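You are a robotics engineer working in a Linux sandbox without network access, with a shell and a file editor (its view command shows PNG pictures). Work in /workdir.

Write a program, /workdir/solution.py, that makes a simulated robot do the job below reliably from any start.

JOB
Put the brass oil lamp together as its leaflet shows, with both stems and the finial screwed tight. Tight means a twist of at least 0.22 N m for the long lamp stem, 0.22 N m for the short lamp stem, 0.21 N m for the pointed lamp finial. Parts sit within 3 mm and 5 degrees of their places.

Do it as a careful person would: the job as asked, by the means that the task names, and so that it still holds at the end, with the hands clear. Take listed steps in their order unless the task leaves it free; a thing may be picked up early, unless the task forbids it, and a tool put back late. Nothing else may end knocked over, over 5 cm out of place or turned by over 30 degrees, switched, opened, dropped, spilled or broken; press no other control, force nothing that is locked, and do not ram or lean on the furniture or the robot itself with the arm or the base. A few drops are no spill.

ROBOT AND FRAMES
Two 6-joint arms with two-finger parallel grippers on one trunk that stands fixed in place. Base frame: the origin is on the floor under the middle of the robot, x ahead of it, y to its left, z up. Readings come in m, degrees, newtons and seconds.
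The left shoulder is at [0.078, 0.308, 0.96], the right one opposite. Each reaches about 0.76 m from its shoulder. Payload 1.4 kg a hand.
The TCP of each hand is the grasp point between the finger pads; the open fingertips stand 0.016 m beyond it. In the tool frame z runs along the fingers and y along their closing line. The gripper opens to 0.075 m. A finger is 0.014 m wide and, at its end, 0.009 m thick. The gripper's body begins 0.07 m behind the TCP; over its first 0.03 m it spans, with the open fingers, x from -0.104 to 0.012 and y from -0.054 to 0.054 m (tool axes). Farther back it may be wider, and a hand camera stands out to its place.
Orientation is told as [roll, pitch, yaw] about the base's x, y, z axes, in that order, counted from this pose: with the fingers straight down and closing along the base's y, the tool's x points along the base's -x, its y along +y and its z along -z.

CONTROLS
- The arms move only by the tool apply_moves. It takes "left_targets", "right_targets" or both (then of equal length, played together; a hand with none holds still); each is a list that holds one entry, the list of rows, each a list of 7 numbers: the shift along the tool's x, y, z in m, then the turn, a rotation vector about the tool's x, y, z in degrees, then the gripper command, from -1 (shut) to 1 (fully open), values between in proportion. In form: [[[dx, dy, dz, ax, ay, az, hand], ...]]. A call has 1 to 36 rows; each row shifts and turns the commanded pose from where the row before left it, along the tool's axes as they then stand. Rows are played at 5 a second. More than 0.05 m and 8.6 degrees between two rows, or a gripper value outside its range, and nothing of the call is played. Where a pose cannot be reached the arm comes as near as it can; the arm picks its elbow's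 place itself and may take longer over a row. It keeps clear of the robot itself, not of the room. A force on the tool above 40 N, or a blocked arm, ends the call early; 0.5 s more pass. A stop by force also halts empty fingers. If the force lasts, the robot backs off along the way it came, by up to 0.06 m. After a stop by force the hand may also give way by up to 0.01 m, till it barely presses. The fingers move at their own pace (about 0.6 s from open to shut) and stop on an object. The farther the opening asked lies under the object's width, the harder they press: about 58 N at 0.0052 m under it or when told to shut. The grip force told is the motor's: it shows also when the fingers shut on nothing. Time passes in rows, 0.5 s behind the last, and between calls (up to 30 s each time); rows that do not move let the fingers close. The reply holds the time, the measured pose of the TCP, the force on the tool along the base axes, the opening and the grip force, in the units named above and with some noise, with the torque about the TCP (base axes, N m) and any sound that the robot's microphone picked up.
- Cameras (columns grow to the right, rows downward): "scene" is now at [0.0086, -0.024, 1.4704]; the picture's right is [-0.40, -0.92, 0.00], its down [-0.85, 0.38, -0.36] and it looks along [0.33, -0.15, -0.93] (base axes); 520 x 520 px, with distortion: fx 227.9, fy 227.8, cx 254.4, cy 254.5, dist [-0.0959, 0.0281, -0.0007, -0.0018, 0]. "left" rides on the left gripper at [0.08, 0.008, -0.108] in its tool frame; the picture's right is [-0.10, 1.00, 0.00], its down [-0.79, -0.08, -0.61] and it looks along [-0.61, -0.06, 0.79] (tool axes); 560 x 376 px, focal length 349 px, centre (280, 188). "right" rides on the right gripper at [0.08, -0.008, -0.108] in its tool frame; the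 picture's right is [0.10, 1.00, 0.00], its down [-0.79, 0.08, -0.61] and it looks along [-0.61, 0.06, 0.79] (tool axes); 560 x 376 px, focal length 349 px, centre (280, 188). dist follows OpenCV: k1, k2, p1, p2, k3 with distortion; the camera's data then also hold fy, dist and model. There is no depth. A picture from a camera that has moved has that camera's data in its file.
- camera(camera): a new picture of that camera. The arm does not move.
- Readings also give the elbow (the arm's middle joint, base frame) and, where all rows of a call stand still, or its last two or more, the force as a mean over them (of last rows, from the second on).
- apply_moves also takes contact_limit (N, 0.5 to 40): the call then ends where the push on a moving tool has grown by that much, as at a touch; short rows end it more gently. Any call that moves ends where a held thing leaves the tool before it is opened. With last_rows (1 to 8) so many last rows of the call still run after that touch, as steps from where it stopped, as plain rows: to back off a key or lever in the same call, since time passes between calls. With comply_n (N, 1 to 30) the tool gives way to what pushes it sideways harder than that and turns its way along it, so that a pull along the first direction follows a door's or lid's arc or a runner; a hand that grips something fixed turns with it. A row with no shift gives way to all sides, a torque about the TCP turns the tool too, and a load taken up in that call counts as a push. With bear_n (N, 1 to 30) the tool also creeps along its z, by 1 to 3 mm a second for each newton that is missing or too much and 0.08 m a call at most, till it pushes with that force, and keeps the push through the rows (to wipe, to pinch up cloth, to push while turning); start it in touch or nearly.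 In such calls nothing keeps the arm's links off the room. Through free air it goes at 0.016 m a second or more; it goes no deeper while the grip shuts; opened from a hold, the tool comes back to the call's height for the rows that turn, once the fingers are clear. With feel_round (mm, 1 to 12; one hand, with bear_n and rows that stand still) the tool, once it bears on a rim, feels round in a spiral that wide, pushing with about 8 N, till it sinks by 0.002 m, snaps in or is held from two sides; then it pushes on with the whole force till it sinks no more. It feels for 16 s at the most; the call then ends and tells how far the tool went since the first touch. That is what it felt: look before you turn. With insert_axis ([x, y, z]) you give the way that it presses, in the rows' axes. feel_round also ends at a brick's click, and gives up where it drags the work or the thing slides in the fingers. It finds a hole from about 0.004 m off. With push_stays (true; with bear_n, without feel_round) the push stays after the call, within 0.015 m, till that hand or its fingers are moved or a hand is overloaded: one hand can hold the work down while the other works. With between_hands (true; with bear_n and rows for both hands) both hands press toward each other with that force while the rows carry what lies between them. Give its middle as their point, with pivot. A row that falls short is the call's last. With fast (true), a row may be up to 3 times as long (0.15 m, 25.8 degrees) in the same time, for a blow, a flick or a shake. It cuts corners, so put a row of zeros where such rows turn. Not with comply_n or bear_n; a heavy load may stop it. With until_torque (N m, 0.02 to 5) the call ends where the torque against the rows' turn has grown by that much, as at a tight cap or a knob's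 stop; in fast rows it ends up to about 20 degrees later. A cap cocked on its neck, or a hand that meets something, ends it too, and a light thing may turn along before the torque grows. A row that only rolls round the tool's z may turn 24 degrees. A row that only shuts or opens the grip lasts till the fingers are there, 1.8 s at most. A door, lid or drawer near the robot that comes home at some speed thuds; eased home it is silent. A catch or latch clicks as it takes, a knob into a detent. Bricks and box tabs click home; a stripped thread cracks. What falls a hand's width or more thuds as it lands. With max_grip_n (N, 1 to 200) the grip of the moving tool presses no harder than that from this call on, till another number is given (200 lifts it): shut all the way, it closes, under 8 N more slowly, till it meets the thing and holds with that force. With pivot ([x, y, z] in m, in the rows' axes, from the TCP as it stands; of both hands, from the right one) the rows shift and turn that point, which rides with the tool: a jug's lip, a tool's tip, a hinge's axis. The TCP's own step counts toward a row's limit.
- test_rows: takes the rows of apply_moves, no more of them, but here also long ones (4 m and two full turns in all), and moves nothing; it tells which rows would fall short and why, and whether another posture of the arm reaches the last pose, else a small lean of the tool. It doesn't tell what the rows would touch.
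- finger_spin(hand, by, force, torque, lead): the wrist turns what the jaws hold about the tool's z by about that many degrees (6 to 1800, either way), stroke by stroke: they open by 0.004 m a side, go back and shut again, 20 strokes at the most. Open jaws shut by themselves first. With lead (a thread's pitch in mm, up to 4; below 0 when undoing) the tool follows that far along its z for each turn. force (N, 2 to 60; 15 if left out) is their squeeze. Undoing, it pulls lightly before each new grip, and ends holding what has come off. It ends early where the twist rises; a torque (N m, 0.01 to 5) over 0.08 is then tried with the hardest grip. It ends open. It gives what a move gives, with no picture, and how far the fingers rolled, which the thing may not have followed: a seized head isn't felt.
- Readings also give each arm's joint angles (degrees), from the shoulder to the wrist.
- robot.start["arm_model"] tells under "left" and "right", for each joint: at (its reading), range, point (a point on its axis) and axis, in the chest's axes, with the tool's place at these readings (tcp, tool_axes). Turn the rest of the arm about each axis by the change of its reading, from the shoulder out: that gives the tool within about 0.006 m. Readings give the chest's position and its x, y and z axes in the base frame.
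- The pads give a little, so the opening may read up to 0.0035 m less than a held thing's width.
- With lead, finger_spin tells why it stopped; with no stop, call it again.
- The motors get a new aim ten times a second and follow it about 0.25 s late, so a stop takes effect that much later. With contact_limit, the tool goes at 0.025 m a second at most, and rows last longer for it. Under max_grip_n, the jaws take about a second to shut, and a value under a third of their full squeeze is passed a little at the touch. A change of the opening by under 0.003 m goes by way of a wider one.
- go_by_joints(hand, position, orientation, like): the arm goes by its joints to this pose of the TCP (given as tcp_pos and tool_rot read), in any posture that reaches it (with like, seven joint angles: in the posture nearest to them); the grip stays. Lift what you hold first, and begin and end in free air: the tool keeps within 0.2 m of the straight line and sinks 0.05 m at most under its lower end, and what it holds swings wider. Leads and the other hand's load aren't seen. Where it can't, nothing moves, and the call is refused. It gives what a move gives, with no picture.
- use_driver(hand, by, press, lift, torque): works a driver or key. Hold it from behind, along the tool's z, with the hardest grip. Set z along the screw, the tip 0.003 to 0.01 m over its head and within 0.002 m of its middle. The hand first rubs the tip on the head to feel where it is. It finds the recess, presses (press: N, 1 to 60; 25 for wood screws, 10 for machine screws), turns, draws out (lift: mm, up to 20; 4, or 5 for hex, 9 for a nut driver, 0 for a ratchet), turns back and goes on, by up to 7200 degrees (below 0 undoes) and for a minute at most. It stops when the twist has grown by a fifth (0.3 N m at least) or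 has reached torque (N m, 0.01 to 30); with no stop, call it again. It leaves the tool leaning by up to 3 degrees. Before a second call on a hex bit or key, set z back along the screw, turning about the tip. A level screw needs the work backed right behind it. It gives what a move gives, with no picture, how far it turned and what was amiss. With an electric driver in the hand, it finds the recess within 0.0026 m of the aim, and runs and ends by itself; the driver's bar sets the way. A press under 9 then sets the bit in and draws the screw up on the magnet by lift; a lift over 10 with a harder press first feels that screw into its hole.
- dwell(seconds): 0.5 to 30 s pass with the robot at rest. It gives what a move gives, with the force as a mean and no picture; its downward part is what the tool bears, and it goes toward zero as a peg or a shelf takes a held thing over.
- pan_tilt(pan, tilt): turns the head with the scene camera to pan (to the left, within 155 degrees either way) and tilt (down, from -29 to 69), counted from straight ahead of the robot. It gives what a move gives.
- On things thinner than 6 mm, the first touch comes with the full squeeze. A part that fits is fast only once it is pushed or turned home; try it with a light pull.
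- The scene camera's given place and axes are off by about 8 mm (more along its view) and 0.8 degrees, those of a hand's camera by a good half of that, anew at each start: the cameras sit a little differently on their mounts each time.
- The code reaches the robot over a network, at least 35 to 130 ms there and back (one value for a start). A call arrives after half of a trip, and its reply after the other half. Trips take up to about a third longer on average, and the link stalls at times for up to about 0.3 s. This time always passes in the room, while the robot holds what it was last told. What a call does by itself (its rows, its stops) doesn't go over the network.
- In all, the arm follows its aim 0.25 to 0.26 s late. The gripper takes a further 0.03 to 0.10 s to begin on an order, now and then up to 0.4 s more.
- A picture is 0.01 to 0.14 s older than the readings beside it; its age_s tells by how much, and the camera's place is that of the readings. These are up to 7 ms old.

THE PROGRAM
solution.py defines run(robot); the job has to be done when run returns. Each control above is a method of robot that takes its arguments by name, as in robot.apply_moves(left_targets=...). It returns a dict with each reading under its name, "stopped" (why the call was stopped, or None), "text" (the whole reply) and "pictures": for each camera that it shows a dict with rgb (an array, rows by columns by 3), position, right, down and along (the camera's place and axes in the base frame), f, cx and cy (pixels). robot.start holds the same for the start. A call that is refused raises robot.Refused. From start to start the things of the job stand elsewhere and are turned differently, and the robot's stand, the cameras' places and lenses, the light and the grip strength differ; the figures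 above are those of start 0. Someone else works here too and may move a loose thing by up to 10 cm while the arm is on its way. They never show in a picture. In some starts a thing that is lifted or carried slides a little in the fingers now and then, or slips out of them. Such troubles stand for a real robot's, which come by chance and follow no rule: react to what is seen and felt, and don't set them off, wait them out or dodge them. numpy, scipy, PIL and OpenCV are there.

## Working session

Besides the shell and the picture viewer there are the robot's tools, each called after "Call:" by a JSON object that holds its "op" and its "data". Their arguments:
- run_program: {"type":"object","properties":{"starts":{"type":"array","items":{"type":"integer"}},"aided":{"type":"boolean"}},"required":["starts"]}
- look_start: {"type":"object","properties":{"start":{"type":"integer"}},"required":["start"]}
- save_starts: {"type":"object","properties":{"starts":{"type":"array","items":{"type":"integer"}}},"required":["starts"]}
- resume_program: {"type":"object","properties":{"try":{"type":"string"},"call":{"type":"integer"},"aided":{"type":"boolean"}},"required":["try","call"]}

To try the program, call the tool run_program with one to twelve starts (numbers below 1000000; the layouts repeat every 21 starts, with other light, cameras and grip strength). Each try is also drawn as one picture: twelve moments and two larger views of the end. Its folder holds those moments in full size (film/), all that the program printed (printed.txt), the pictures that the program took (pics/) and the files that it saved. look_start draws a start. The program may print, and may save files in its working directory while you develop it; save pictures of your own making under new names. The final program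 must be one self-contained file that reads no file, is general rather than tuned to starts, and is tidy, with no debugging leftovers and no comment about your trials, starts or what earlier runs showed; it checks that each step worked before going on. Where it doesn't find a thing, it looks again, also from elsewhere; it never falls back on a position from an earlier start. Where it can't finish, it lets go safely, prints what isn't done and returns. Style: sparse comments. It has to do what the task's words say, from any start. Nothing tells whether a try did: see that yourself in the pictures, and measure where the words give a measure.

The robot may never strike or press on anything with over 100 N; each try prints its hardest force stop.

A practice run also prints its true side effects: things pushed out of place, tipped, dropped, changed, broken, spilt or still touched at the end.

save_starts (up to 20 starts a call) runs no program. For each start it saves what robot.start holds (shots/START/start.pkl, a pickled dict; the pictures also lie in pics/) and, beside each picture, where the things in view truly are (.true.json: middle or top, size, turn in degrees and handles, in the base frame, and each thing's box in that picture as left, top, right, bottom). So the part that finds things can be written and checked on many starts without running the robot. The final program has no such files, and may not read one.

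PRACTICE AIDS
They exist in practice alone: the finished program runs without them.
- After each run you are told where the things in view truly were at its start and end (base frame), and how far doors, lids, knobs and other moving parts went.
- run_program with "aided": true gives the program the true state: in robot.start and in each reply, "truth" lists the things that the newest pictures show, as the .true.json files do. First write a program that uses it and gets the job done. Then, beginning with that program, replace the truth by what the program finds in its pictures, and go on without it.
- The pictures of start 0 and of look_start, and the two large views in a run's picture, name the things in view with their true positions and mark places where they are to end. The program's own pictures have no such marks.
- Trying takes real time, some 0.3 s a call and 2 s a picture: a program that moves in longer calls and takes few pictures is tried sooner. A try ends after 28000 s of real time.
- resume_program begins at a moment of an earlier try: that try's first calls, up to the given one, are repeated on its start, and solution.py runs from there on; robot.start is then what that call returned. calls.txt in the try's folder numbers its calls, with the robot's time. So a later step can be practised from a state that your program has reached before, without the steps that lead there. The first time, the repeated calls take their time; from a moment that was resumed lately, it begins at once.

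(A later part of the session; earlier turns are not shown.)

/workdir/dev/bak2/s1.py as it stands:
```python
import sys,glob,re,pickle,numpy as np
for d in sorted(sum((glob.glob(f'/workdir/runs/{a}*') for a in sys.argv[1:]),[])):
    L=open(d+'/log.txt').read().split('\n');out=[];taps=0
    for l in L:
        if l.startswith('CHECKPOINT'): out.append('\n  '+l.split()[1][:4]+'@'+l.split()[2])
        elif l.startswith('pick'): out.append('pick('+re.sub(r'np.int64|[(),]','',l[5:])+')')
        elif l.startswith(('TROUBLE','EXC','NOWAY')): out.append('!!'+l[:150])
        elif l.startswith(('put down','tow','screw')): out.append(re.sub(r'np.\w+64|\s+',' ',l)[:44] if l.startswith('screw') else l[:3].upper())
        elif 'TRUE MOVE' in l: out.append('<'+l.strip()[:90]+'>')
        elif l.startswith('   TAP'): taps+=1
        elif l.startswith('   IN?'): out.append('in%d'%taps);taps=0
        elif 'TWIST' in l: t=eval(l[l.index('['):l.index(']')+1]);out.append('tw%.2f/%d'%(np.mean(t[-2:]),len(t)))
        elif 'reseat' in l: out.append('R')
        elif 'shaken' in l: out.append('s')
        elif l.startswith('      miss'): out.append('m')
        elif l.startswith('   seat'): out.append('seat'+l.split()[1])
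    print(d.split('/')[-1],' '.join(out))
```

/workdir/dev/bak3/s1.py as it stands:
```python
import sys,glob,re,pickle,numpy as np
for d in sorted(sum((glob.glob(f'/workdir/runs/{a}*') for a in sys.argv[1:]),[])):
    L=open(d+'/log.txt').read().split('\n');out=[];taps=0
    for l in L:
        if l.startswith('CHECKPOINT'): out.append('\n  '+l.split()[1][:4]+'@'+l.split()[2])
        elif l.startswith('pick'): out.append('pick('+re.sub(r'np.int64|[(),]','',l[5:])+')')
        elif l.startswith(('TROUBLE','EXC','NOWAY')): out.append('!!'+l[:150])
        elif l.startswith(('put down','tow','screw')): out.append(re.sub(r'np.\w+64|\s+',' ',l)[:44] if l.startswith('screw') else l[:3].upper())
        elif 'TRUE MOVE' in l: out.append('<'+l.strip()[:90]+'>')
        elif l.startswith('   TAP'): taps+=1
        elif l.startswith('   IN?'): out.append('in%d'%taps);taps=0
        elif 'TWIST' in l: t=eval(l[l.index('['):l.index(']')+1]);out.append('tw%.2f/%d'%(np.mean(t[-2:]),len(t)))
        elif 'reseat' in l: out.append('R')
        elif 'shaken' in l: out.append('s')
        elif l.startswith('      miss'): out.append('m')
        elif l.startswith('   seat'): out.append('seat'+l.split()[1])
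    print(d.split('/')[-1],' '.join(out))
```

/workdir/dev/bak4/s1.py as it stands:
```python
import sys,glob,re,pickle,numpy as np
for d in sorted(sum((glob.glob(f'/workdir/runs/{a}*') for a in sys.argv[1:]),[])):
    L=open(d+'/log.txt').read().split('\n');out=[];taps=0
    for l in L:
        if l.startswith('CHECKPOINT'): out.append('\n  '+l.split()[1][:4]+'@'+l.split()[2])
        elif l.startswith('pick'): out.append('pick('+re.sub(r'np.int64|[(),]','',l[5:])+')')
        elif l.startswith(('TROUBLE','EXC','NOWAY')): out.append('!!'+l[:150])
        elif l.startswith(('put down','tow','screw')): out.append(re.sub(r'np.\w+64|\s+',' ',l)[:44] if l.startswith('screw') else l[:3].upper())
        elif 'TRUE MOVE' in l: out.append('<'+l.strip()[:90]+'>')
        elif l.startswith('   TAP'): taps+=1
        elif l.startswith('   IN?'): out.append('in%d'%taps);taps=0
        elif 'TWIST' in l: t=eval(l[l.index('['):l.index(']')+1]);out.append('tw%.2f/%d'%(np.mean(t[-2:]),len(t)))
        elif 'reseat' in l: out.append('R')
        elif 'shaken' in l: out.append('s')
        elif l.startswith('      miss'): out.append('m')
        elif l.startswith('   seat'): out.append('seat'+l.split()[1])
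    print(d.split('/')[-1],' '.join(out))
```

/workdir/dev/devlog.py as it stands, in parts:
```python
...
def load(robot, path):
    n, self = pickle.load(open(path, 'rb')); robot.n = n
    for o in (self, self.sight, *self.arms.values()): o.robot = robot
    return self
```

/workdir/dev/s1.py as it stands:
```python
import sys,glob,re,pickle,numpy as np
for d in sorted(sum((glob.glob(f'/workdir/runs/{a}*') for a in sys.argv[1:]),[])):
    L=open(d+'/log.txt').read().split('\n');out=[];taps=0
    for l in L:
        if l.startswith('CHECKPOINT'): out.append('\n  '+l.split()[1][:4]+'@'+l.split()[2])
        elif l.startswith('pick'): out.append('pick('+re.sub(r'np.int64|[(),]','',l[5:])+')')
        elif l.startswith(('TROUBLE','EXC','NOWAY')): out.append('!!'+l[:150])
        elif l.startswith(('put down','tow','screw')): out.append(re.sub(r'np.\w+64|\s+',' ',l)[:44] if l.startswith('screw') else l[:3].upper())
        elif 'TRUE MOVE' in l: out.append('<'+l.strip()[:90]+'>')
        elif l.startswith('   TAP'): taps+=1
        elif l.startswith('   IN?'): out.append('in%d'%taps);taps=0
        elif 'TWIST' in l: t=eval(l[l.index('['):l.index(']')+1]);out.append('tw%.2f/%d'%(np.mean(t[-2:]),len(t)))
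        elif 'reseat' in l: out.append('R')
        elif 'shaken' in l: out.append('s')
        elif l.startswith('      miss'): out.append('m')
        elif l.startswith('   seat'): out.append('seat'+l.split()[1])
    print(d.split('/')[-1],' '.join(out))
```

Call:
{"op": "run_program", "data": {"starts": [42,43,44,45,46,47], "aided": true}}

```text
start 42: the program ran to its end; ended at 1262 s after 706 calls; force stops 0; side effects: bl short was dropped, not set down; bl oil was dropped, not set down; picture: runs/034_start42/film.png
truly, at the start (base frame, m): lamp foot middle [0.428, -0.098, 0.773], turned -47.0 degrees; round drip dish middle [0.667, -0.116, 0.744], turned -44.0 degrees; ribbed lamp bead middle [0.567, 0.025, 0.745], turned 0.0 degrees; spouted oil dish middle [0.574, -0.291, 0.745], turned -67.0 degrees; long lamp stem middle [0.349, 0.032, 0.79], turned 133.0 degrees; short lamp stem middle [0.3, -0.039, 0.777], turned -137.0 degrees; pointed lamp finial middle [0.468, -0.249, 0.762], turned 125.0 degrees; red sweet box right inner wall middle [0.221, 0.161, 0.731], turned to 0.0 degrees (shut 90.0, open 0.0); red sweet box right wall top middle [0.196, 0.186, 0.731], turned to 0.0 degrees (shut 90.0, open 0.0); red sweet box right outer wall middle [0.17, 0.211, 0.731], turned to -0.0 degrees (shut 90.0, open 0.0); red sweet box right back ear middle [0.227, 0.282, 0.731], turned to 0.0 degrees (shut 90.0, open 0.0); red sweet box right lid wing middle [0.285, 0.354, 0.731], turned to 0.0 degrees (shut 90.0, open 0.0); red sweet box back wall middle [0.146, 0.365, 0.731], turned to -0.0 degrees (shut 90.0, open 0.0)
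truly, at the end (base frame, m): lamp foot middle [0.428, -0.098, 0.773], turned -47.0 degrees; round drip dish middle [0.429, -0.097, 0.79], turned -36.0 degrees; ribbed lamp bead middle [0.429, -0.098, 0.897], turned 34.0 degrees; spouted oil dish middle [0.425, -0.1, 0.979], turned -44.0 degrees; long lamp stem middle [0.428, -0.098, 0.864], turned -100.0 degrees; short lamp stem middle [0.428, -0.098, 0.959], turned 154.0 degrees; pointed lamp finial middle [0.428, -0.098, 1.026], turned 123.0 degrees; red sweet box left lid wing middle [0.135, 0.504, 0.731], turned to 0.0 degrees (shut 90.0, open 0.0); red sweet box lid middle [0.21, 0.429, 0.731], turned to -0.0 degrees (shut 90.0, open 0.0); red sweet box tuck flap middle [0.271, 0.49, 0.731], turned to -0.0 degrees (shut 90.0, open 0.0); red sweet box back wall middle [0.146, 0.365, 0.731], turned to -0.0 degrees (shut 90.0, open 0.0); red sweet box right lid wing middle [0.285, 0.354, 0.731], turned to 0.0 degrees (shut 90.0, open 0.0); red sweet box right back ear middle [0.227, 0.282, 0.731], turned to 0.0 degrees (shut 90.0, open 0.0); leaflet middle [0.024, 0.809, 0.863], turned -45.0 degrees; red sweet box right outer wall middle [0.17, 0.211, 0.731], turned to -0.0 degrees (shut 90.0, open 0.0); red sweet box right wall top middle [0.196, 0.186, 0.731], turned to 0.0 degrees (shut 90.0, open 0.0)
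truly, parts that move: red sweet box right inner wall turns from 90 (shut) to 0 (open) degrees: 0 at the start, 0 to 0 on the way, 0 at the end; red sweet box right wall top turns from 90 (shut) to 0 (open) degrees: 0 at the start, 0 to 0 on the way, 0 at the end; red sweet box right outer wall turns from 90 (shut) to 0 (open) degrees: -0 at the start, -0 to -0 on the way, -0 at the end; red sweet box right back ear turns from 90 (shut) to 0 (open) degrees: 0 at the start, 0 to 0 on the way, 0 at the end; red sweet box right lid wing turns from 90 (shut) to 0 (open) degrees: 0 at the start, 0 to 0 on the way, 0 at the end; red sweet box back wall turns from 90 (shut) to 0 (open) degrees: -0 at the start, -0 to -0 on the way, -0 at the end; red sweet box lid turns from 90 (shut) to 0 (open) degrees: -0 at the start, -0 to -0 on the way, -0 at the end; red sweet box tuck flap turns from 90 (shut) to 0 (open) degrees: -0 at the start, -0 to -0 on the way, -0 at the end
trouble: long stem the long stem has slipped
trouble: bead the bead has slipped out
trouble: bead stopped in row 8 (right hand): the held thing left the tool; the comma
trouble: bead stopped in row 3 (right hand): the held thing left the tool; the comma
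trouble: short stem the short stem has slipped out
trouble: short stem stopped in row 8 (right hand): the held thing left the tool; the comma
trouble: oil dish the oil dish has slipped out
DONE t=1262

start 43: the program ran to its end; ended at 1074 s after 624 calls; force stops 0; side effects: none; picture: runs/034_start43/film.png
truly, at the start (base frame, m): lamp foot middle [0.491, -0.172, 0.773], turned 48.0 degrees; round drip dish middle [0.726, -0.169, 0.744], turned -42.0 degrees; ribbed lamp bead middle [0.605, -0.008, 0.745], turned 180.0 degrees; spouted oil dish middle [0.608, -0.314, 0.745], turned 56.0 degrees; long lamp stem middle [0.332, -0.028, 0.79], turned 131.0 degrees; short lamp stem middle [0.506, 0.046, 0.777], turned -4.0 degrees; pointed lamp finial middle [0.391, 0.013, 0.762], turned -16.0 degrees; red sweet box right inner wall middle [0.291, 0.09, 0.731], turned to 0.0 degrees (shut 90.0, open 0.0); red sweet box right wall top middle [0.266, 0.115, 0.731], turned to 0.0 degrees (shut 90.0, open 0.0); red sweet box right outer wall middle [0.241, 0.141, 0.731], turned to -0.0 degrees (shut 90.0, open 0.0); red sweet box right back ear middle [0.298, 0.211, 0.731], turned to 0.0 degrees (shut 90.0, open 0.0); red sweet box right front ear middle [0.17, 0.084, 0.731], turned to -0.0 degrees (shut 90.0, open 0.0); red sweet box right lid wing middle [0.356, 0.283, 0.731], turned to 0.0 degrees (shut 90.0, open 0.0); red sweet box middle [0.152, 0.23, 0.731], turned -45.0 degrees; red sweet box back wall middle [0.217, 0.295, 0.731], turned to -0.0 degrees (shut 90.0, open 0.0); red sweet box lid middle [0.28, 0.358, 0.731], turned to -0.0 degrees (shut 90.0, open 0.0)
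truly, at the end (base frame, m): lamp foot middle [0.491, -0.172, 0.773], turned 47.0 degrees; round drip dish middle [0.492, -0.172, 0.79], turned -28.0 degrees; ribbed lamp bead middle [0.492, -0.172, 0.897], turned -177.0 degrees; spouted oil dish middle [0.495, -0.172, 0.979], turned 79.0 degrees; long lamp stem middle [0.491, -0.172, 0.864], turned -86.0 degrees; short lamp stem middle [0.491, -0.172, 0.959], turned 141.0 degrees; pointed lamp finial middle [0.491, -0.172, 1.026], turned -60.0 degrees; red sweet box left lid wing middle [0.206, 0.434, 0.731], turned to 0.0 degrees (shut 90.0, open 0.0); leaflet middle [0.094, 0.738, 0.863], turned -45.0 degrees; fennel candy box middle [-0.007, 0.552, 0.739], turned -40.0 degrees; red sweet box lid middle [0.28, 0.358, 0.731], turned to -0.0 degrees (shut 90.0, open 0.0); red sweet box tuck flap middle [0.341, 0.419, 0.731], turned to -0.0 degrees (shut 90.0, open 0.0); red sweet box back wall middle [0.217, 0.295, 0.731], turned to -0.0 degrees (shut 90.0, open 0.0); coconut fudge bar middle [-0.078, 0.481, 0.738], turned -44.0 degrees; red sweet box middle [0.152, 0.23, 0.731], turned -45.0 degrees; red sweet box right lid wing middle [0.356, 0.283, 0.731], turned to 0.0 degrees (shut 90.0, open 0.0)
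truly, parts that move: red sweet box right inner wall turns from 90 (shut) to 0 (open) degrees: 0 at the start, 0 to 0 on the way, 0 at the end; red sweet box right wall top turns from 90 (shut) to 0 (open) degrees: 0 at the start, 0 to 0 on the way, 0 at the end; red sweet box right outer wall turns from 90 (shut) to 0 (open) degrees: -0 at the start, -0 to -0 on the way, -0 at the end; red sweet box right back ear turns from 90 (shut) to 0 (open) degrees: 0 at the start, 0 to 0 on the way, 0 at the end; red sweet box right front ear turns from 90 (shut) to 0 (open) degrees: -0 at the start, -0 to -0 on the way, -0 at the end; red sweet box right lid wing turns from 90 (shut) to 0 (open) degrees: 0 at the start, 0 to 0 on the way, 0 at the end; red sweet box back wall turns from 90 (shut) to 0 (open) degrees: -0 at the start, -0 to -0 on the way, -0 at the end; red sweet box lid turns from 90 (shut) to 0 (open) degrees: -0 at the start, -0 to -0 on the way, -0 at the end
trouble: drip dish the drip dish has slipped out
trouble: long stem the long stem has slipped
trouble: short stem the short stem has slipped out
trouble: finial the finial has slipped out
DONE t=1074

start 44: the program ran to its end; ended at 400 s after 238 calls; force stops 0; side effects: bl short was dropped, not set down; bl bead was dropped, not set down; picture: runs/034_start44/film.png
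truly, at the start (base frame, m): lamp foot middle [0.422, -0.088, 0.773], turned -65.0 degrees; round drip dish middle [0.684, -0.139, 0.744], turned 27.0 degrees; ribbed lamp bead middle [0.485, 0.064, 0.745], turned -74.0 degrees; spouted oil dish middle [0.507, -0.258, 0.745], turned -19.0 degrees; long lamp stem middle [0.532, -0.015, 0.79], turned 154.0 degrees; short lamp stem middle [0.276, -0.026, 0.777], turned -75.0 degrees; pointed lamp finial middle [0.329, 0.068, 0.762], turned 130.0 degrees; red sweet box right inner wall middle [0.221, 0.161, 0.731], turned to 0.0 degrees (shut 90.0, open 0.0); red sweet box right wall top middle [0.196, 0.186, 0.731], turned to 0.0 degrees (shut 90.0, open 0.0); red sweet box right outer wall middle [0.17, 0.211, 0.731], turned to -0.0 degrees (shut 90.0, open 0.0); red sweet box right back ear middle [0.227, 0.282, 0.731], turned to 0.0 degrees (shut 90.0, open 0.0); red sweet box right lid wing middle [0.285, 0.354, 0.731], turned to 0.0 degrees (shut 90.0, open 0.0); red sweet box back wall middle [0.146, 0.365, 0.731], turned to -0.0 degrees (shut 90.0, open 0.0); leaflet middle [0.687, 0.15, 0.863], turned -44.0 degrees; red sweet box lid middle [0.21, 0.429, 0.731], turned to -0.0 degrees (shut 90.0, open 0.0); red sweet box tuck flap middle [0.27, 0.49, 0.731], turned to -0.0 degrees (shut 90.0, open 0.0)
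truly, at the end (base frame, m): lamp foot middle [0.422, -0.088, 0.773], turned -66.0 degrees; round drip dish middle [0.422, -0.089, 0.79], turned 40.0 degrees; ribbed lamp bead middle [0.422, -0.088, 0.897], turned 166.0 degrees; spouted oil dish middle [0.507, -0.258, 0.745], turned -19.0 degrees; long lamp stem middle [0.422, -0.088, 0.864], turned -40.0 degrees; short lamp stem middle [0.365, 0.072, 0.747], turned 150.0 degrees; pointed lamp finial middle [0.328, 0.069, 0.762], turned 129.0 degrees; red sweet box right inner wall middle [0.221, 0.161, 0.731], turned to 0.0 degrees (shut 90.0, open 0.0); red sweet box right wall top middle [0.196, 0.186, 0.731], turned to 0.0 degrees (shut 90.0, open 0.0); red sweet box left lid wing middle [0.135, 0.504, 0.731], turned to 0.0 degrees (shut 90.0, open 0.0); red sweet box lid middle [0.21, 0.429, 0.731], turned to -0.0 degrees (shut 90.0, open 0.0); red sweet box tuck flap middle [0.27, 0.49, 0.731], turned to -0.0 degrees (shut 90.0, open 0.0); red sweet box right outer wall middle [0.17, 0.211, 0.731], turned to -0.0 degrees (shut 90.0, open 0.0); red sweet box back wall middle [0.146, 0.365, 0.731], turned to -0.0 degrees (shut 90.0, open 0.0); red sweet box right lid wing middle [0.285, 0.354, 0.731], turned to 0.0 degrees (shut 90.0, open 0.0); red sweet box right back ear middle [0.227, 0.282, 0.731], turned to 0.0 degrees (shut 90.0, open 0.0)
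truly, parts that move: red sweet box right inner wall turns from 90 (shut) to 0 (open) degrees: 0 at the start, 0 to 0 on the way, 0 at the end; red sweet box right wall top turns from 90 (shut) to 0 (open) degrees: 0 at the start, 0 to 0 on the way, 0 at the end; red sweet box right outer wall turns from 90 (shut) to 0 (open) degrees: -0 at the start, -0 to -0 on the way, -0 at the end; red sweet box right back ear turns from 90 (shut) to 0 (open) degrees: 0 at the start, 0 to 0 on the way, 0 at the end; red sweet box right lid wing turns from 90 (shut) to 0 (open) degrees: 0 at the start, 0 to 0 on the way, 0 at the end; red sweet box back wall turns from 90 (shut) to 0 (open) degrees: -0 at the start, -0 to -0 on the way, -0 at the end; red sweet box lid turns from 90 (shut) to 0 (open) degrees: -0 at the start, -0 to -0 on the way, -0 at the end; red sweet box tuck flap turns from 90 (shut) to 0 (open) degrees: -0 at the start, -0 to -0 on the way, -0 at the end
trouble: bead the bead has slipped out
trouble: bead stopped in row 10 (right hand): the held thing left the tool; the comm
trouble: short stem the short stem has slipped out
EXC Lost('the short stem is out of reach')

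start 45: the program ran to its end; ended at 213 s after 107 calls; force stops 0; side effects: none; picture: runs/034_start45/film.png
truly, at the start (base frame, m): lamp foot middle [0.496, -0.139, 0.773], turned 76.0 degrees; round drip dish middle [0.704, -0.073, 0.744], turned -54.0 degrees; ribbed lamp bead middle [0.451, 0.11, 0.745], turned -81.0 degrees; spouted oil dish middle [0.638, -0.271, 0.745], turned -163.0 degrees; long lamp stem middle [0.317, 0.035, 0.79], turned -1.0 degrees; short lamp stem middle [0.419, 0.033, 0.777], turned -122.0 degrees; pointed lamp finial middle [0.564, -0.012, 0.762], turned 107.0 degrees; red sweet box right inner wall middle [0.291, 0.161, 0.731], turned to 0.0 degrees (shut 90.0, open 0.0); red sweet box right wall top middle [0.266, 0.186, 0.731], turned to 0.0 degrees (shut 90.0, open 0.0); red sweet box right outer wall middle [0.241, 0.211, 0.731], turned to -0.0 degrees (shut 90.0, open 0.0); red sweet box right front ear middle [0.17, 0.155, 0.731], turned to -0.0 degrees (shut 90.0, open 0.0); red sweet box right back ear middle [0.298, 0.282, 0.731], turned to 0.0 degrees (shut 90.0, open 0.0); red sweet box middle [0.152, 0.301, 0.731], turned -45.0 degrees; red sweet box right lid wing middle [0.356, 0.354, 0.731], turned to 0.0 degrees (shut 90.0, open 0.0); red sweet box back wall middle [0.217, 0.365, 0.731], turned to -0.0 degrees (shut 90.0, open 0.0); red sweet box lid middle [0.28, 0.429, 0.731], turned to -0.0 degrees (shut 90.0, open 0.0)
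truly, at the end (base frame, m): lamp foot middle [0.496, -0.139, 0.773], turned 76.0 degrees; round drip dish middle [0.601, -0.166, 0.752], turned -43.0 degrees; ribbed lamp bead middle [0.451, 0.11, 0.745], turned -81.0 degrees; spouted oil dish middle [0.639, -0.275, 0.745], turned -170.0 degrees; long lamp stem middle [0.317, 0.035, 0.79], turned -1.0 degrees; short lamp stem middle [0.419, 0.033, 0.777], turned -122.0 degrees; pointed lamp finial middle [0.53, 0.113, 0.762], turned 136.0 degrees; red sweet box left lid wing middle [0.206, 0.504, 0.731], turned to 0.0 degrees (shut 90.0, open 0.0); red sweet box lid middle [0.28, 0.429, 0.731], turned to -0.0 degrees (shut 90.0, open 0.0); red sweet box back wall middle [0.217, 0.365, 0.731], turned to -0.0 degrees (shut 90.0, open 0.0); red sweet box tuck flap middle [0.341, 0.49, 0.731], turned to -0.0 degrees (shut 90.0, open 0.0); red sweet box middle [0.152, 0.301, 0.731], turned -45.0 degrees; fennel candy box middle [-0.007, 0.622, 0.739], turned -40.0 degrees; red sweet box right lid wing middle [0.356, 0.354, 0.731], turned to 0.0 degrees (shut 90.0, open 0.0); red sweet box right back ear middle [0.298, 0.282, 0.731], turned to 0.0 degrees (shut 90.0, open 0.0); leaflet middle [0.094, 0.809, 0.863], turned -45.0 degrees
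truly, parts that move: red sweet box right inner wall turns from 90 (shut) to 0 (open) degrees: 0 at the start, 0 to 0 on the way, 0 at the end; red sweet box right wall top turns from 90 (shut) to 0 (open) degrees: 0 at the start, 0 to 0 on the way, 0 at the end; red sweet box right outer wall turns from 90 (shut) to 0 (open) degrees: -0 at the start, -0 to -0 on the way, -0 at the end; red sweet box right front ear turns from 90 (shut) to 0 (open) degrees: -0 at the start, -0 to -0 on the way, -0 at the end; red sweet box right back ear turns from 90 (shut) to 0 (open) degrees: 0 at the start, 0 to 0 on the way, 0 at the end; red sweet box right lid wing turns from 90 (shut) to 0 (open) degrees: 0 at the start, 0 to 0 on the way, 0 at the end; red sweet box back wall turns from 90 (shut) to 0 (open) degrees: -0 at the start, -0 to -0 on the way, -0 at the end; red sweet box lid turns from 90 (shut) to 0 (open) degrees: -0 at the start, -0 to -0 on the way, -0 at the end
trouble: drip dish the drip dish has been moved
trouble: drip dish the drip dish has slipped out
trouble: drip dish the drip dish does not look as it should
trouble: drip dish the drip dish does not look as it should
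trouble: drip dish the drip dish does not look as it should
trouble: drip dish the drip dish does not look as it should
trouble: drip dish the drip dish does not look as it should
trouble: drip dish the drip dish does not look as it should
trouble: drip dish the drip dish does not look as it should
trouble: drip dish the drip dish does not look as it should
EXC Trouble('the drip dish does not look as it should')

start 46: the program ran to its end; ended at 1011 s after 535 calls; force stops 0; side effects: bl short was dropped, not set down; bl oil was dropped, not set down; picture: runs/034_start46/film.png
truly, at the start (base frame, m): lamp foot middle [0.493, -0.2, 0.773], turned 108.0 degrees; round drip dish middle [0.745, -0.214, 0.744], turned -122.0 degrees; ribbed lamp bead middle [0.642, -0.108, 0.745], turned -170.0 degrees; spouted oil dish middle [0.614, -0.328, 0.745], turned -19.0 degrees; long lamp stem middle [0.39, 0.08, 0.79], turned 121.0 degrees; short lamp stem middle [0.461, 0.061, 0.777], turned 175.0 degrees; pointed lamp finial middle [0.483, -0.033, 0.762], turned 119.0 degrees; red sweet box tuck flap middle [0.341, 0.419, 0.731], turned to -0.0 degrees (shut 90.0, open 0.0); red sweet box lid middle [0.28, 0.358, 0.731], turned to -0.0 degrees (shut 90.0, open 0.0); red sweet box left lid wing middle [0.206, 0.434, 0.731], turned to 0.0 degrees (shut 90.0, open 0.0); red sweet box back wall middle [0.217, 0.295, 0.731], turned to -0.0 degrees (shut 90.0, open 0.0); red sweet box right lid wing middle [0.356, 0.283, 0.731], turned to 0.0 degrees (shut 90.0, open 0.0); red sweet box right back ear middle [0.298, 0.211, 0.731], turned to 0.0 degrees (shut 90.0, open 0.0); red sweet box middle [0.152, 0.23, 0.731], turned -45.0 degrees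; red sweet box right outer wall middle [0.241, 0.141, 0.731], turned to -0.0 degrees (shut 90.0, open 0.0); red sweet box right wall top middle [0.266, 0.115, 0.731], turned to 0.0 degrees (shut 90.0, open 0.0)
truly, at the end (base frame, m): lamp foot middle [0.493, -0.2, 0.773], turned 108.0 degrees; round drip dish middle [0.493, -0.2, 0.79], turned -114.0 degrees; ribbed lamp bead middle [0.493, -0.2, 0.897], turned -151.0 degrees; spouted oil dish middle [0.489, -0.201, 0.979], turned -83.0 degrees; long lamp stem middle [0.493, -0.2, 0.864], turned -106.0 degrees; short lamp stem middle [0.493, -0.2, 0.959], turned 3.0 degrees; pointed lamp finial middle [0.493, -0.2, 1.026], turned 70.0 degrees; red sweet box left lid wing middle [0.206, 0.434, 0.731], turned to 0.0 degrees (shut 90.0, open 0.0); red sweet box lid middle [0.28, 0.358, 0.731], turned to -0.0 degrees (shut 90.0, open 0.0); red sweet box tuck flap middle [0.341, 0.419, 0.731], turned to -0.0 degrees (shut 90.0, open 0.0); leaflet middle [0.095, 0.738, 0.863], turned -45.0 degrees; fennel candy box middle [-0.007, 0.552, 0.739], turned -40.0 degrees; red sweet box back wall middle [0.217, 0.295, 0.731], turned to -0.0 degrees (shut 90.0, open 0.0); coconut fudge bar middle [-0.078, 0.481, 0.738], turned -44.0 degrees; red sweet box middle [0.152, 0.23, 0.731], turned -45.0 degrees; red sweet box right lid wing middle [0.356, 0.283, 0.731], turned to 0.0 degrees (shut 90.0, open 0.0)
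truly, parts that move: red sweet box tuck flap turns from 90 (shut) to 0 (open) degrees: -0 at the start, -0 to -0 on the way, -0 at the end; red sweet box lid turns from 90 (shut) to 0 (open) degrees: -0 at the start, -0 to -0 on the way, -0 at the end; red sweet box left lid wing turns from 90 (shut) to 0 (open) degrees: 0 at the start, 0 to 0 on the way, 0 at the end; red sweet box back wall turns from 90 (shut) to 0 (open) degrees: -0 at the start, -0 to -0 on the way, -0 at the end; red sweet box right lid wing turns from 90 (shut) to 0 (open) degrees: 0 at the start, 0 to 0 on the way, 0 at the end; red sweet box right back ear turns from 90 (shut) to 0 (open) degrees: 0 at the start, 0 to 0 on the way, 0 at the end; red sweet box right outer wall turns from 90 (shut) to 0 (open) degrees: -0 at the start, -0 to -0 on the way, -0 at the end; red sweet box right wall top turns from 90 (shut) to 0 (open) degrees: 0 at the start, 0 to 0 on the way, 0 at the end
trouble: short stem the short stem has slipped out
trouble: oil dish the oil dish has slipped out
DONE t=1011

start 47: the program ran to its end; ended at 154 s after 89 calls; force stops 0; side effects: none; picture: runs/034_start47/film.png
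truly, at the start (base frame, m): lamp foot middle [0.467, -0.174, 0.773], turned -124.0 degrees; round drip dish middle [0.632, -0.098, 0.744], turned -39.0 degrees; ribbed lamp bead middle [0.463, 0.127, 0.745], turned -98.0 degrees; spouted oil dish middle [0.56, -0.306, 0.745], turned -48.0 degrees; long lamp stem middle [0.339, -0.134, 0.79], turned -125.0 degrees; short lamp stem middle [0.453, -0.016, 0.777], turned 73.0 degrees; pointed lamp finial middle [0.538, 0.005, 0.762], turned -133.0 degrees; red sweet box right inner wall middle [0.256, 0.126, 0.731], turned to 0.0 degrees (shut 90.0, open 0.0); red sweet box right wall top middle [0.231, 0.151, 0.731], turned to 0.0 degrees (shut 90.0, open 0.0); red sweet box right outer wall middle [0.206, 0.176, 0.731], turned to -0.0 degrees (shut 90.0, open 0.0); red sweet box right back ear middle [0.263, 0.247, 0.731], turned to 0.0 degrees (shut 90.0, open 0.0); red sweet box middle [0.117, 0.265, 0.731], turned -45.0 degrees; red sweet box right lid wing middle [0.32, 0.319, 0.731], turned to 0.0 degrees (shut 90.0, open 0.0); red sweet box back wall middle [0.181, 0.33, 0.731], turned to -0.0 degrees (shut 90.0, open 0.0); red sweet box lid middle [0.245, 0.393, 0.731], turned to -0.0 degrees (shut 90.0, open 0.0); red sweet box tuck flap middle [0.306, 0.454, 0.731], turned to -0.0 degrees (shut 90.0, open 0.0)
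truly, at the end (base frame, m): lamp foot middle [0.467, -0.174, 0.773], turned -124.0 degrees; round drip dish middle [0.584, -0.144, 0.747], turned -36.0 degrees; ribbed lamp bead middle [0.463, 0.127, 0.745], turned -98.0 degrees; spouted oil dish middle [0.56, -0.306, 0.745], turned -48.0 degrees; long lamp stem middle [0.339, -0.134, 0.79], turned -125.0 degrees; short lamp stem middle [0.453, -0.016, 0.777], turned 73.0 degrees; pointed lamp finial middle [0.538, 0.005, 0.762], turned -133.0 degrees; red sweet box left lid wing middle [0.17, 0.469, 0.731], turned to 0.0 degrees (shut 90.0, open 0.0); red sweet box lid middle [0.245, 0.393, 0.731], turned to -0.0 degrees (shut 90.0, open 0.0); red sweet box tuck flap middle [0.306, 0.454, 0.731], turned to -0.0 degrees (shut 90.0, open 0.0); leaflet middle [0.728, 0.104, 0.863], turned -47.0 degrees; red sweet box back wall middle [0.181, 0.33, 0.731], turned to -0.0 degrees (shut 90.0, open 0.0); red sweet box right lid wing middle [0.32, 0.319, 0.731], turned to 0.0 degrees (shut 90.0, open 0.0); red sweet box middle [0.117, 0.265, 0.731], turned -45.0 degrees; fennel candy box middle [-0.042, 0.587, 0.739], turned -40.0 degrees; red sweet box right back ear middle [0.263, 0.247, 0.731], turned to 0.0 degrees (shut 90.0, open 0.0)
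truly, parts that move: red sweet box right inner wall turns from 90 (shut) to 0 (open) degrees: 0 at the start, 0 to 0 on the way, 0 at the end; red sweet box right wall top turns from 90 (shut) to 0 (open) degrees: 0 at the start, 0 to 0 on the way, 0 at the end; red sweet box right outer wall turns from 90 (shut) to 0 (open) degrees: -0 at the start, -0 to -0 on the way, -0 at the end; red sweet box right back ear turns from 90 (shut) to 0 (open) degrees: 0 at the start, 0 to 0 on the way, 0 at the end; red sweet box right lid wing turns from 90 (shut) to 0 (open) degrees: 0 at the start, 0 to 0 on the way, 0 at the end; red sweet box back wall turns from 90 (shut) to 0 (open) degrees: -0 at the start, -0 to -0 on the way, -0 at the end; red sweet box lid turns from 90 (shut) to 0 (open) degrees: -0 at the start, -0 to -0 on the way, -0 at the end; red sweet box tuck flap turns from 90 (shut) to 0 (open) degrees: -0 at the start, -0 to -0 on the way, -0 at the end
trouble: drip dish stopped in row 10 (right hand): the held thing left the tool; the comm
trouble: drip dish the drip dish does not look as it should
trouble: drip dish the drip dish does not look as it should
trouble: drip dish the drip dish does not look as it should
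trouble: drip dish the drip dish does not look as it should
trouble: drip dish the drip dish does not look as it should
trouble: drip dish the drip dish does not look as it should
trouble: drip dish the drip dish does not look as it should
trouble: drip dish the drip dish does not look as it should
trouble: drip dish the drip dish does not look as it should
EXC Trouble('the drip dish does not look as it should')
```

```bash
cd /workdir/dev; python3 s1.py 034 | cut -c1-900; echo; grep -n -A28 "left the tool" ../runs/034_start47/log.txt | cut -c1-190 | head -50
```

```text
034_start42 
  drip@19 pick(drip dish right 0 40) in2 seat-0.3 
  long@48 pick(long stem right 0 25) <[58] TRUE MOVE long lamp stem [0.349, 0.032, 0.79] [0.34, 0.035, 0.79] 1> m R !!TROUBLE the long stem has slipped PUT pick(long stem right 0 25) in2 screw right 35 94.4599132663685 -35.54008673 tw0.41/5 seat-0.6 
  bead@175 pick(bead right -30 35) <<TRUE MOVE inject bead [529.   9. 846.]> !!TROUBLE the bead has slipped out pick(bead right 0 20) !!TROUBLE stopped in row 8 (right hand): the held thing left the tool; the commanded pose is now the measured one pick(bead right 5 20) !!TROUBLE stopped in row 3 (right hand): the held thing left the tool; the commanded pose is now the measured one pick(bead right 60 20) in1 seat-0.5 
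  shor@246 pick(short stem right 5 25) <<TRUE MOVE inject short stem [346. -48. 864.]> !!TROUBLE the short stem has slipped out pick(short stem right 0 90 180 0) PUT pick(short stem right 0 60 0 0) PUT pick(short stem right 0 25) !!TROUBLE stopped in row 8 (right hand): the held thing left the tool; the commanded pose is now the measured one pick(short stem right -10 80 0 0) PUT <[351] TRUE MOVE short lamp stem [0.343, 0.103, 0.755] [0.346, 0.105, 0.747] 90> pick(short stem right 0 70 0 0) PUT R <[378] TRUE MOVE short lamp stem [0.36, 0.111, 0.78] [0.356, 0.101, 0.777] 0> pick(short stem right 0 25) in1 screw right 40 94.18859765969516 -35.8114023 tw0.40/5 seat-0.6 
  oil@484 pick(oil dish right 0 25) <<TRUE MOVE inject oil dish [ 551. -194.  897.]> !!TROUBLE the oil dish has slipped out pick(oil dish right 0 25) in2 seat0.5 
  fini@527 pick(finial right 0 30) in1 screw right 45 84.17337840908897 -25.8266215 tw0.42/9 seat-0.2
034_start43 
  drip@19 pick(drip dish right 0 50) <<TRUE MOVE inject drip dish [ 604. -158.  834.]> !!TROUBLE the drip dish has slipped out pick(drip dish right 10 25) in13 seat-0.6 
  long@93 pick(long stem right 0 25) <<TRUE MOVE inject long stem [355. -48. 779.]> m R !!TROUBLE the long stem has slipped PUT <[117] TRUE MOVE long lamp stem [0.387, -0.162, 0.792] [0.396, -0.154, 0.79] 0> pick(long stem right -10 25) in2 screw right 35 80.26338797821664 -49.7366120 tw0.43/5 seat-0.7 
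  bead@231 pick(bead right -5 35) in3 seat-0.2 
  shor@261 pick(short stem right 0 25) <<TRUE MOVE inject short stem [511. -19. 833.]> !!TROUBLE the short stem has slipped out pick(short stem right 0 25) in1 screw right 35 75.31675495184591 -44.6832450 tw0.39/5 seat-0.5 
  oil@393 pick(oil dish right 0 25) in1 seat-0.4 
  fini@419 pick(finial right 0 35) m <<TRUE MOVE inject finial [405.  -2. 788.]> !!TROUBLE the finial has slipped out pick(finial right 0 30) in2 screw right 45 70.30325847625059 -39.6967415 tw0.39/12 seat-0.6
034_start44 
  drip@19 pick(drip dish right 0 40) in1 seat-0.4 
  long@46 pick(long stem right 0 25) in4 screw right 35 94.47722274169308 -35.5227772 tw0.40/3 seat-0.2 
  bead@154 pick(bead right -10 25) <<TRUE MOVE inject bead [492.  -8. 856.]> !!TROUBLE the bead has slipped out pick(bead right 15 20) !!TROUBLE stopped in row 10 (right hand): the held thing left the tool; the commanded pose is now the measured one pick(bead right 75 35) in1 seat0.3 
  shor@214 pick(short stem right 10 25) <<TRUE MOVE inject short stem [379. -47. 936.]> !!TROUBLE the short stem has slipped out !!EXC Lost('the short stem is out of reach') [('run', 1888), ('main', 1882), ('build', 1799), ('mount', 1784), ('fetch', 1730), ('make_way', 1723)] 
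  exc@238
034_start45 
  drip@19 pick(drip dish right 5 50) <[21] TRUE MOVE round drip dish [0.704, -0.073, 0.744] [0.719, -0.159, 0.744] 0> m !!TROUBLE the drip dish has been moved pick(drip dish right 0 50) <<TRUE MOVE inject drip dish [ 595. -166.  836.]> !!TROUBLE the drip dish has slipped out pick(drip dish right 5 25) m !!TROUBLE the drip dish does not look as it should m pick(drip dish right 5 25) m !!TROUBLE the drip dish does not look as it should pick(drip dish right -15 25) m m !!TROUBLE the drip dish does not look as it should pick(drip dish right 0 30) m m m m !!TROUBLE the drip dish does not look as it should pick(drip dish right 0 25) m m m m !!TROUBLE the drip dish does not look as it should pick(drip dish right 20 30) m m m m !!TROUBLE the drip dish does not look as it should pick(finial right -5 25) m m s m m PUT pick(drip dish right -10 30) m m m m !!TROUBLE the drip dish does not look as it
  exc@107
034_start46 
  drip@19 pick(drip dish right 0 50) in3 seat-0.3 
  long@49 pick(long stem right 0 25) in3 screw right 35 78.3414702869843 -51.65852971 tw0.40/3 seat-0.2 
  bead@157 pick(bead right -30 35) in2 seat0.0 
  shor@187 pick(short stem right 0 25) <<TRUE MOVE inject short stem [499. -58. 884.]> !!TROUBLE the short stem has slipped out pick(short stem right -55 25) in1 screw right 35 78.03171477189345 -51.9682852 tw0.45/7 seat-0.1 
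  oil@311 pick(oil dish right 0 25) <<TRUE MOVE inject oil dish [ 553. -284.  981.]> !!TROUBLE the oil dish has slipped out pick(oil dish right 80 50) in1 seat-0.4 
  fini@353 pick(finial right 0 25) in1 screw right 35 62.993209856224915 -37.006790 tw0.39/9 seat-0.0
034_start47 
  drip@19 pick(drip dish right 0 35) !!TROUBLE stopped in row 10 (right hand): the held thing left the tool; the commanded pose is now the measured one pick(drip dish right 15 25) !!TROUBLE the drip dish does not look as it should pick(drip dish right 15 30) !!TROUBLE the drip dish does not look as it should pick(drip dish right 15 25) !!TROUBLE the drip dish does not look as it should pick(drip dish right 15 25) !!TROUBLE the drip dish does not look as it should pick(drip dish right 15 30) !!TROUBLE the drip dish does not look as it should pick(drip dish right 15 30) !!TROUBLE the drip dish does not look as it should pick(drip dish right 20 30) !!TROUBLE the drip dish does not look as it should m pick(drip dish right 15 30) !!TROUBLE the drip dish does not look as it should pick(drip dish right -25 20) s !!TROUBLE the drip dish does not look as it should !!EXC Trouble('the drip dish doe
  exc@89

27:  [32] apply_moves stopped: stopped in row 10 (right hand): the held thing left the tool; the commanded pose is now the measured one
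28:TROUBLE stopped in row 10 (right hand): the held thing left the tool; the commanded pose is now the measured one
29-[34] look scene [-0.4 -0.2 -0.8] [ 0.  -0.1  0.2] lamp 0.76/52 drip 0.92/50 long 0.84/37 bead 0.97/20 shor 0.92/28 oil  0.86/10 fini 0.98/22 ['FRESH drip dish']
30-pick drip dish right 15 (np.int64(25),)
31-[37] look right [ 0.  -0.1 -0.6] [ 0.   0.  -0.1] drip 0.48/243 fini 0.93/104 
32-TROUBLE the drip dish does not look as it should
33-[38] look scene [-0.1  0.  -0.2] [-0.  -0.   0.1] lamp 0.79/53 drip 0.89/62 long 0.87/36 bead 0.98/20 shor 0.92/31 oil  0.79/16 fini 0.98/22 ['FRESH drip dish']
34-pick drip dish right 15 (np.int64(30),)
35-[41] look right [ 0.1 -0.1 -0.2] [-0.1 -0.   0. ] lamp 0.93/23 drip 0.40/255 fini 0.92/101 
36-TROUBLE the drip dish does not look as it should
37-[42] look scene [ 0.1 -0.1 -0.2] [0. 0. 0.] lamp 0.77/52 drip 0.89/58 long 0.82/36 bead 0.97/20 shor 0.91/31 oil  0.85/14 fini 0.98/22 ['FRESH drip dish']
38-pick drip dish right 15 (np.int64(25),)
39-[45] look right [ 0.5 -0.7 -0.2] [-0.  -0.1 -0.2] drip 0.49/241 fini 0.93/102 
40-TROUBLE the drip dish does not look as it should
41-[46] look scene [ 0.   0.  -0.2] [-0. -0.  0.] lamp 0.81/53 drip 0.89/61 long 0.82/37 bead 0.97/20 shor 0.94/28 oil  0.77/15 fini 0.98/22 ['FRESH drip dish']
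42-pick drip dish right 15 (np.int64(25),)
43-[49] look right [ 0.4 -0.6 -0.2] [ 0.  -0.1 -0.1] drip 0.49/233 fini 0.92/100 
44-TROUBLE the drip dish does not look as it should
45-[50] look scene [-0.   0.  -0.2] [-0. -0.  0.] lamp 0.80/53 drip 0.89/61 long 0.81/38 bead 0.97/20 shor 0.90/31 oil  0.78/15 fini 0.98/22 ['FRESH drip dish']
46-pick drip dish right 15 (np.int64(30),)
47-[53] look right [-0.4  0.5 -0.3] [-0.1  0.1  0.1] lamp 0.93/23 drip 0.42/265 fini 0.92/100 
48-TROUBLE the drip dish does not look as it should
49-[54] look scene [ 0.  -0.  -0.2] [ 0. -0. -0.] lamp 0.78/52 drip 0.90/58 long 0.78/38 bead 0.97/20 shor 0.91/31 oil  0.85/14 fini 0.98/22 ['FRESH drip dish']
50-pick drip dish right 15 (np.int64(30),)
51-[57] look right [-0.3  0.8 -0.3] [-0.   0.   0.1] lamp 0.91/20 drip 0.42/256 fini 0.92/100 
52-TROUBLE the drip dish does not look as it should
53-[58] look scene [ 0.  -0.  -0.1] [ 0. -0.  0.] lamp 0.78/51 drip 0.90/58 long 0.78/38 bead 0.97/20 shor 0.95/28 oil  0.92/13 fini 0.98/22 ['FRESH drip dish']
54-pick drip dish right 20 (np.int64(30),)
55-[61] look right [-0.1  0.7  0.2] [-0. -0.  0.] lamp 0.91/24 drip 0.45/257 fini 0.91/98 
56-TROUBLE the drip dish does not look as it should
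```

```bash
cd /workdir/dev; R=../runs; grep -n -A16 "TROUBLE the bead has slipped out" $R/034_start42/log.txt | cut -c1-200; grep -n -A22 "TROUBLE the short stem has slipped out" $R/034_start44/log.txt | cut -c1-200; python3 - <<'EOF'
import pickle,glob
for r,k,ns in (('42',3,(185,190,196,200,204,210,216)),('47',1,(40,)),('45',1,(45,100)),('44',3,(165,175,182))):
    c=pickle.load(open(f'/workdir/runs/034_start{r}/calls.pkl','rb'))
    for n in ns: t=c[n][3][k]; print(r,n,t['centre'],t['tilt'],t['foot_top_z'])
EOF
```

```text
141:TROUBLE the bead has slipped out
142-[195] look scene [-0.2  1.  -0.9] [-0.1 -0.1  0. ] lamp 0.86/28 drip 0.86/64 long 0.94/7 bead 0.96/20 shor 0.88/31 oil  0.84/26 ['FRESH bead']
143-pick bead right 0 (np.int64(20),)
144-[198] look right [ 0.8 -1.   0.3] [-0.2 -0.1 -0.1] drip 0.98/107 bead 0.87/112 
145-[200] look right [ 0.9 -1.1  0.2] [-0.1 -0.1 -0.1] drip 0.99/121 bead 0.84/154 
146-[202] look right [ 0.1 -0.   0.2] [-0. -0. -0.] drip 0.98/131 bead 0.77/180 
147-[204] shut t=358 tcp [463.9  33.7 754.6] aim- [ 0.1 -0.2 -0.1] [-0.3  0.2 -0. ] F [4.8 4.7 2.6] M [-0.13, 0.11, -0.01] op 49.4 g 58.0
148-      in hand [-2.7  0.   1.2] lean 20.3 side 0.1 op 49.4
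149-[206] look right [-0.5  0.1 -0.1] [-0.   0.1 -0. ] drip 0.99/116 bead 0.84/123 
150-      in hand [-2.6  0.1  1. ] lean 20.5 side -0.3 op 49.4
151-  [207] apply_moves stopped: stopped in row 8 (right hand): the held thing left the tool; the commanded pose is now the measured one
152-TROUBLE stopped in row 8 (right hand): the held thing left the tool; the commanded pose is now the measured one
153-[209] look scene [ 0.2  0.8 -0.1] [-0.1  0.  -0.1] lamp 0.85/29 drip 0.84/53 bead 0.84/20 shor 0.88/31 oil  0.73/7 fini 0.90/23 ['FRESH bead']
154-pick bead right 5 (np.int64(20),)
155-[212] look right [ 0.6 -0.7  0.5] [-0.2 -0.1 -0. ] drip 0.98/112 long 0.88/52 bead 0.83/116 
156-[214] look right [ 0.9 -1.  -0. ] [-0.1 -0.1 -0.1] drip 0.95/148 bead 0.81/136 
157-[216] look right [ 1.  -1.2 -0. ] [-0.1 -0.1 -0.1] drip 0.98/147 bead 0.77/130 
167:TROUBLE the short stem has slipped out
168-[230] look scene [0.2 0.3 0.1] [-0.  0.  0.] lamp 0.83/24 drip 0.88/52 bead 0.93/14 shor 0.72/24 oil  0.72/17 fini 0.78/13 ['FRESH short stem']
169-[231] look scene [ 0.1  0.1 -0. ] [-0.  0.  0.] lamp 0.84/24 drip 0.88/52 bead 0.93/14 shor 0.72/24 oil  0.71/15 fini 0.78/13 
170-[233] look right [ 0.2 -0.3 -0.1] [-0.  -0.1 -0.2] lamp 0.87/13 drip 0.93/74 bead 0.57/88 shor 0.93/50 fini 0.97/55 
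171-[235] look right [ 0.9 -0.4 -0.5] [-0.2 -0.2 -0.1] lamp 0.83/55 drip 0.83/87 long 0.86/12 shor 0.92/108 fini 0.91/77 
172-[236] look scene [ 0.   0.  -0.1] [-0. -0.  0.] lamp 0.90/11 drip 0.92/17 shor 0.50/11 fini 0.79/13 
173-      short stem mid [368.7  64.  750. ] tilt [29.1 49.3] True true ([0.365, 0.072, 0.747], 150.0, 90)
174-[237] look scene [ 0.   0.  -0.1] [-0. -0.  0.] lamp 0.88/11 drip 0.92/17 shor 0.49/11 fini 0.80/13 
175-[238] look scene [ 0.  -0.  -0.1] [-0. -0.  0.] lamp 0.87/11 drip 0.92/18 shor 0.48/11 fini 0.80/13 
176-EXC Lost('the short stem is out of reach') [('run', 1888), ('main', 1882), ('build', 1799), ('mount', 1784), ('fetch', 1730), ('make_way', 1723)]
177-CHECKPOINT exc 238
42 185 [0.567, 0.025, 0.745] 0 [0.73, 0.76]
42 190 [0.532, 0.007, 0.857] 2 [0.841, 0.873]
42 196 [0.47, 0.033, 0.745] 180 [0.73, 0.76]
42 200 [0.47, 0.033, 0.745] 180 [0.73, 0.76]
42 204 [0.468, 0.029, 0.772] 179 [0.756, 0.787]
42 210 [0.464, 0.023, 0.745] 180 [0.73, 0.76]
42 216 [0.464, 0.024, 0.745] 180 [0.73, 0.76]
47 40 [0.584, -0.144, 0.747] 4 [0.727, 0.768]
45 45 [0.601, -0.166, 0.752] 10 [0.723, 0.78]
45 100 [0.601, -0.166, 0.752] 10 [0.723, 0.78]
44 165 [0.484, 0.062, 0.745] 0 [0.73, 0.76]
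44 175 [0.54, -0.051, 0.745] 180 [0.73, 0.76]
44 182 [0.54, -0.051, 0.745] 180 [0.73, 0.76]
```

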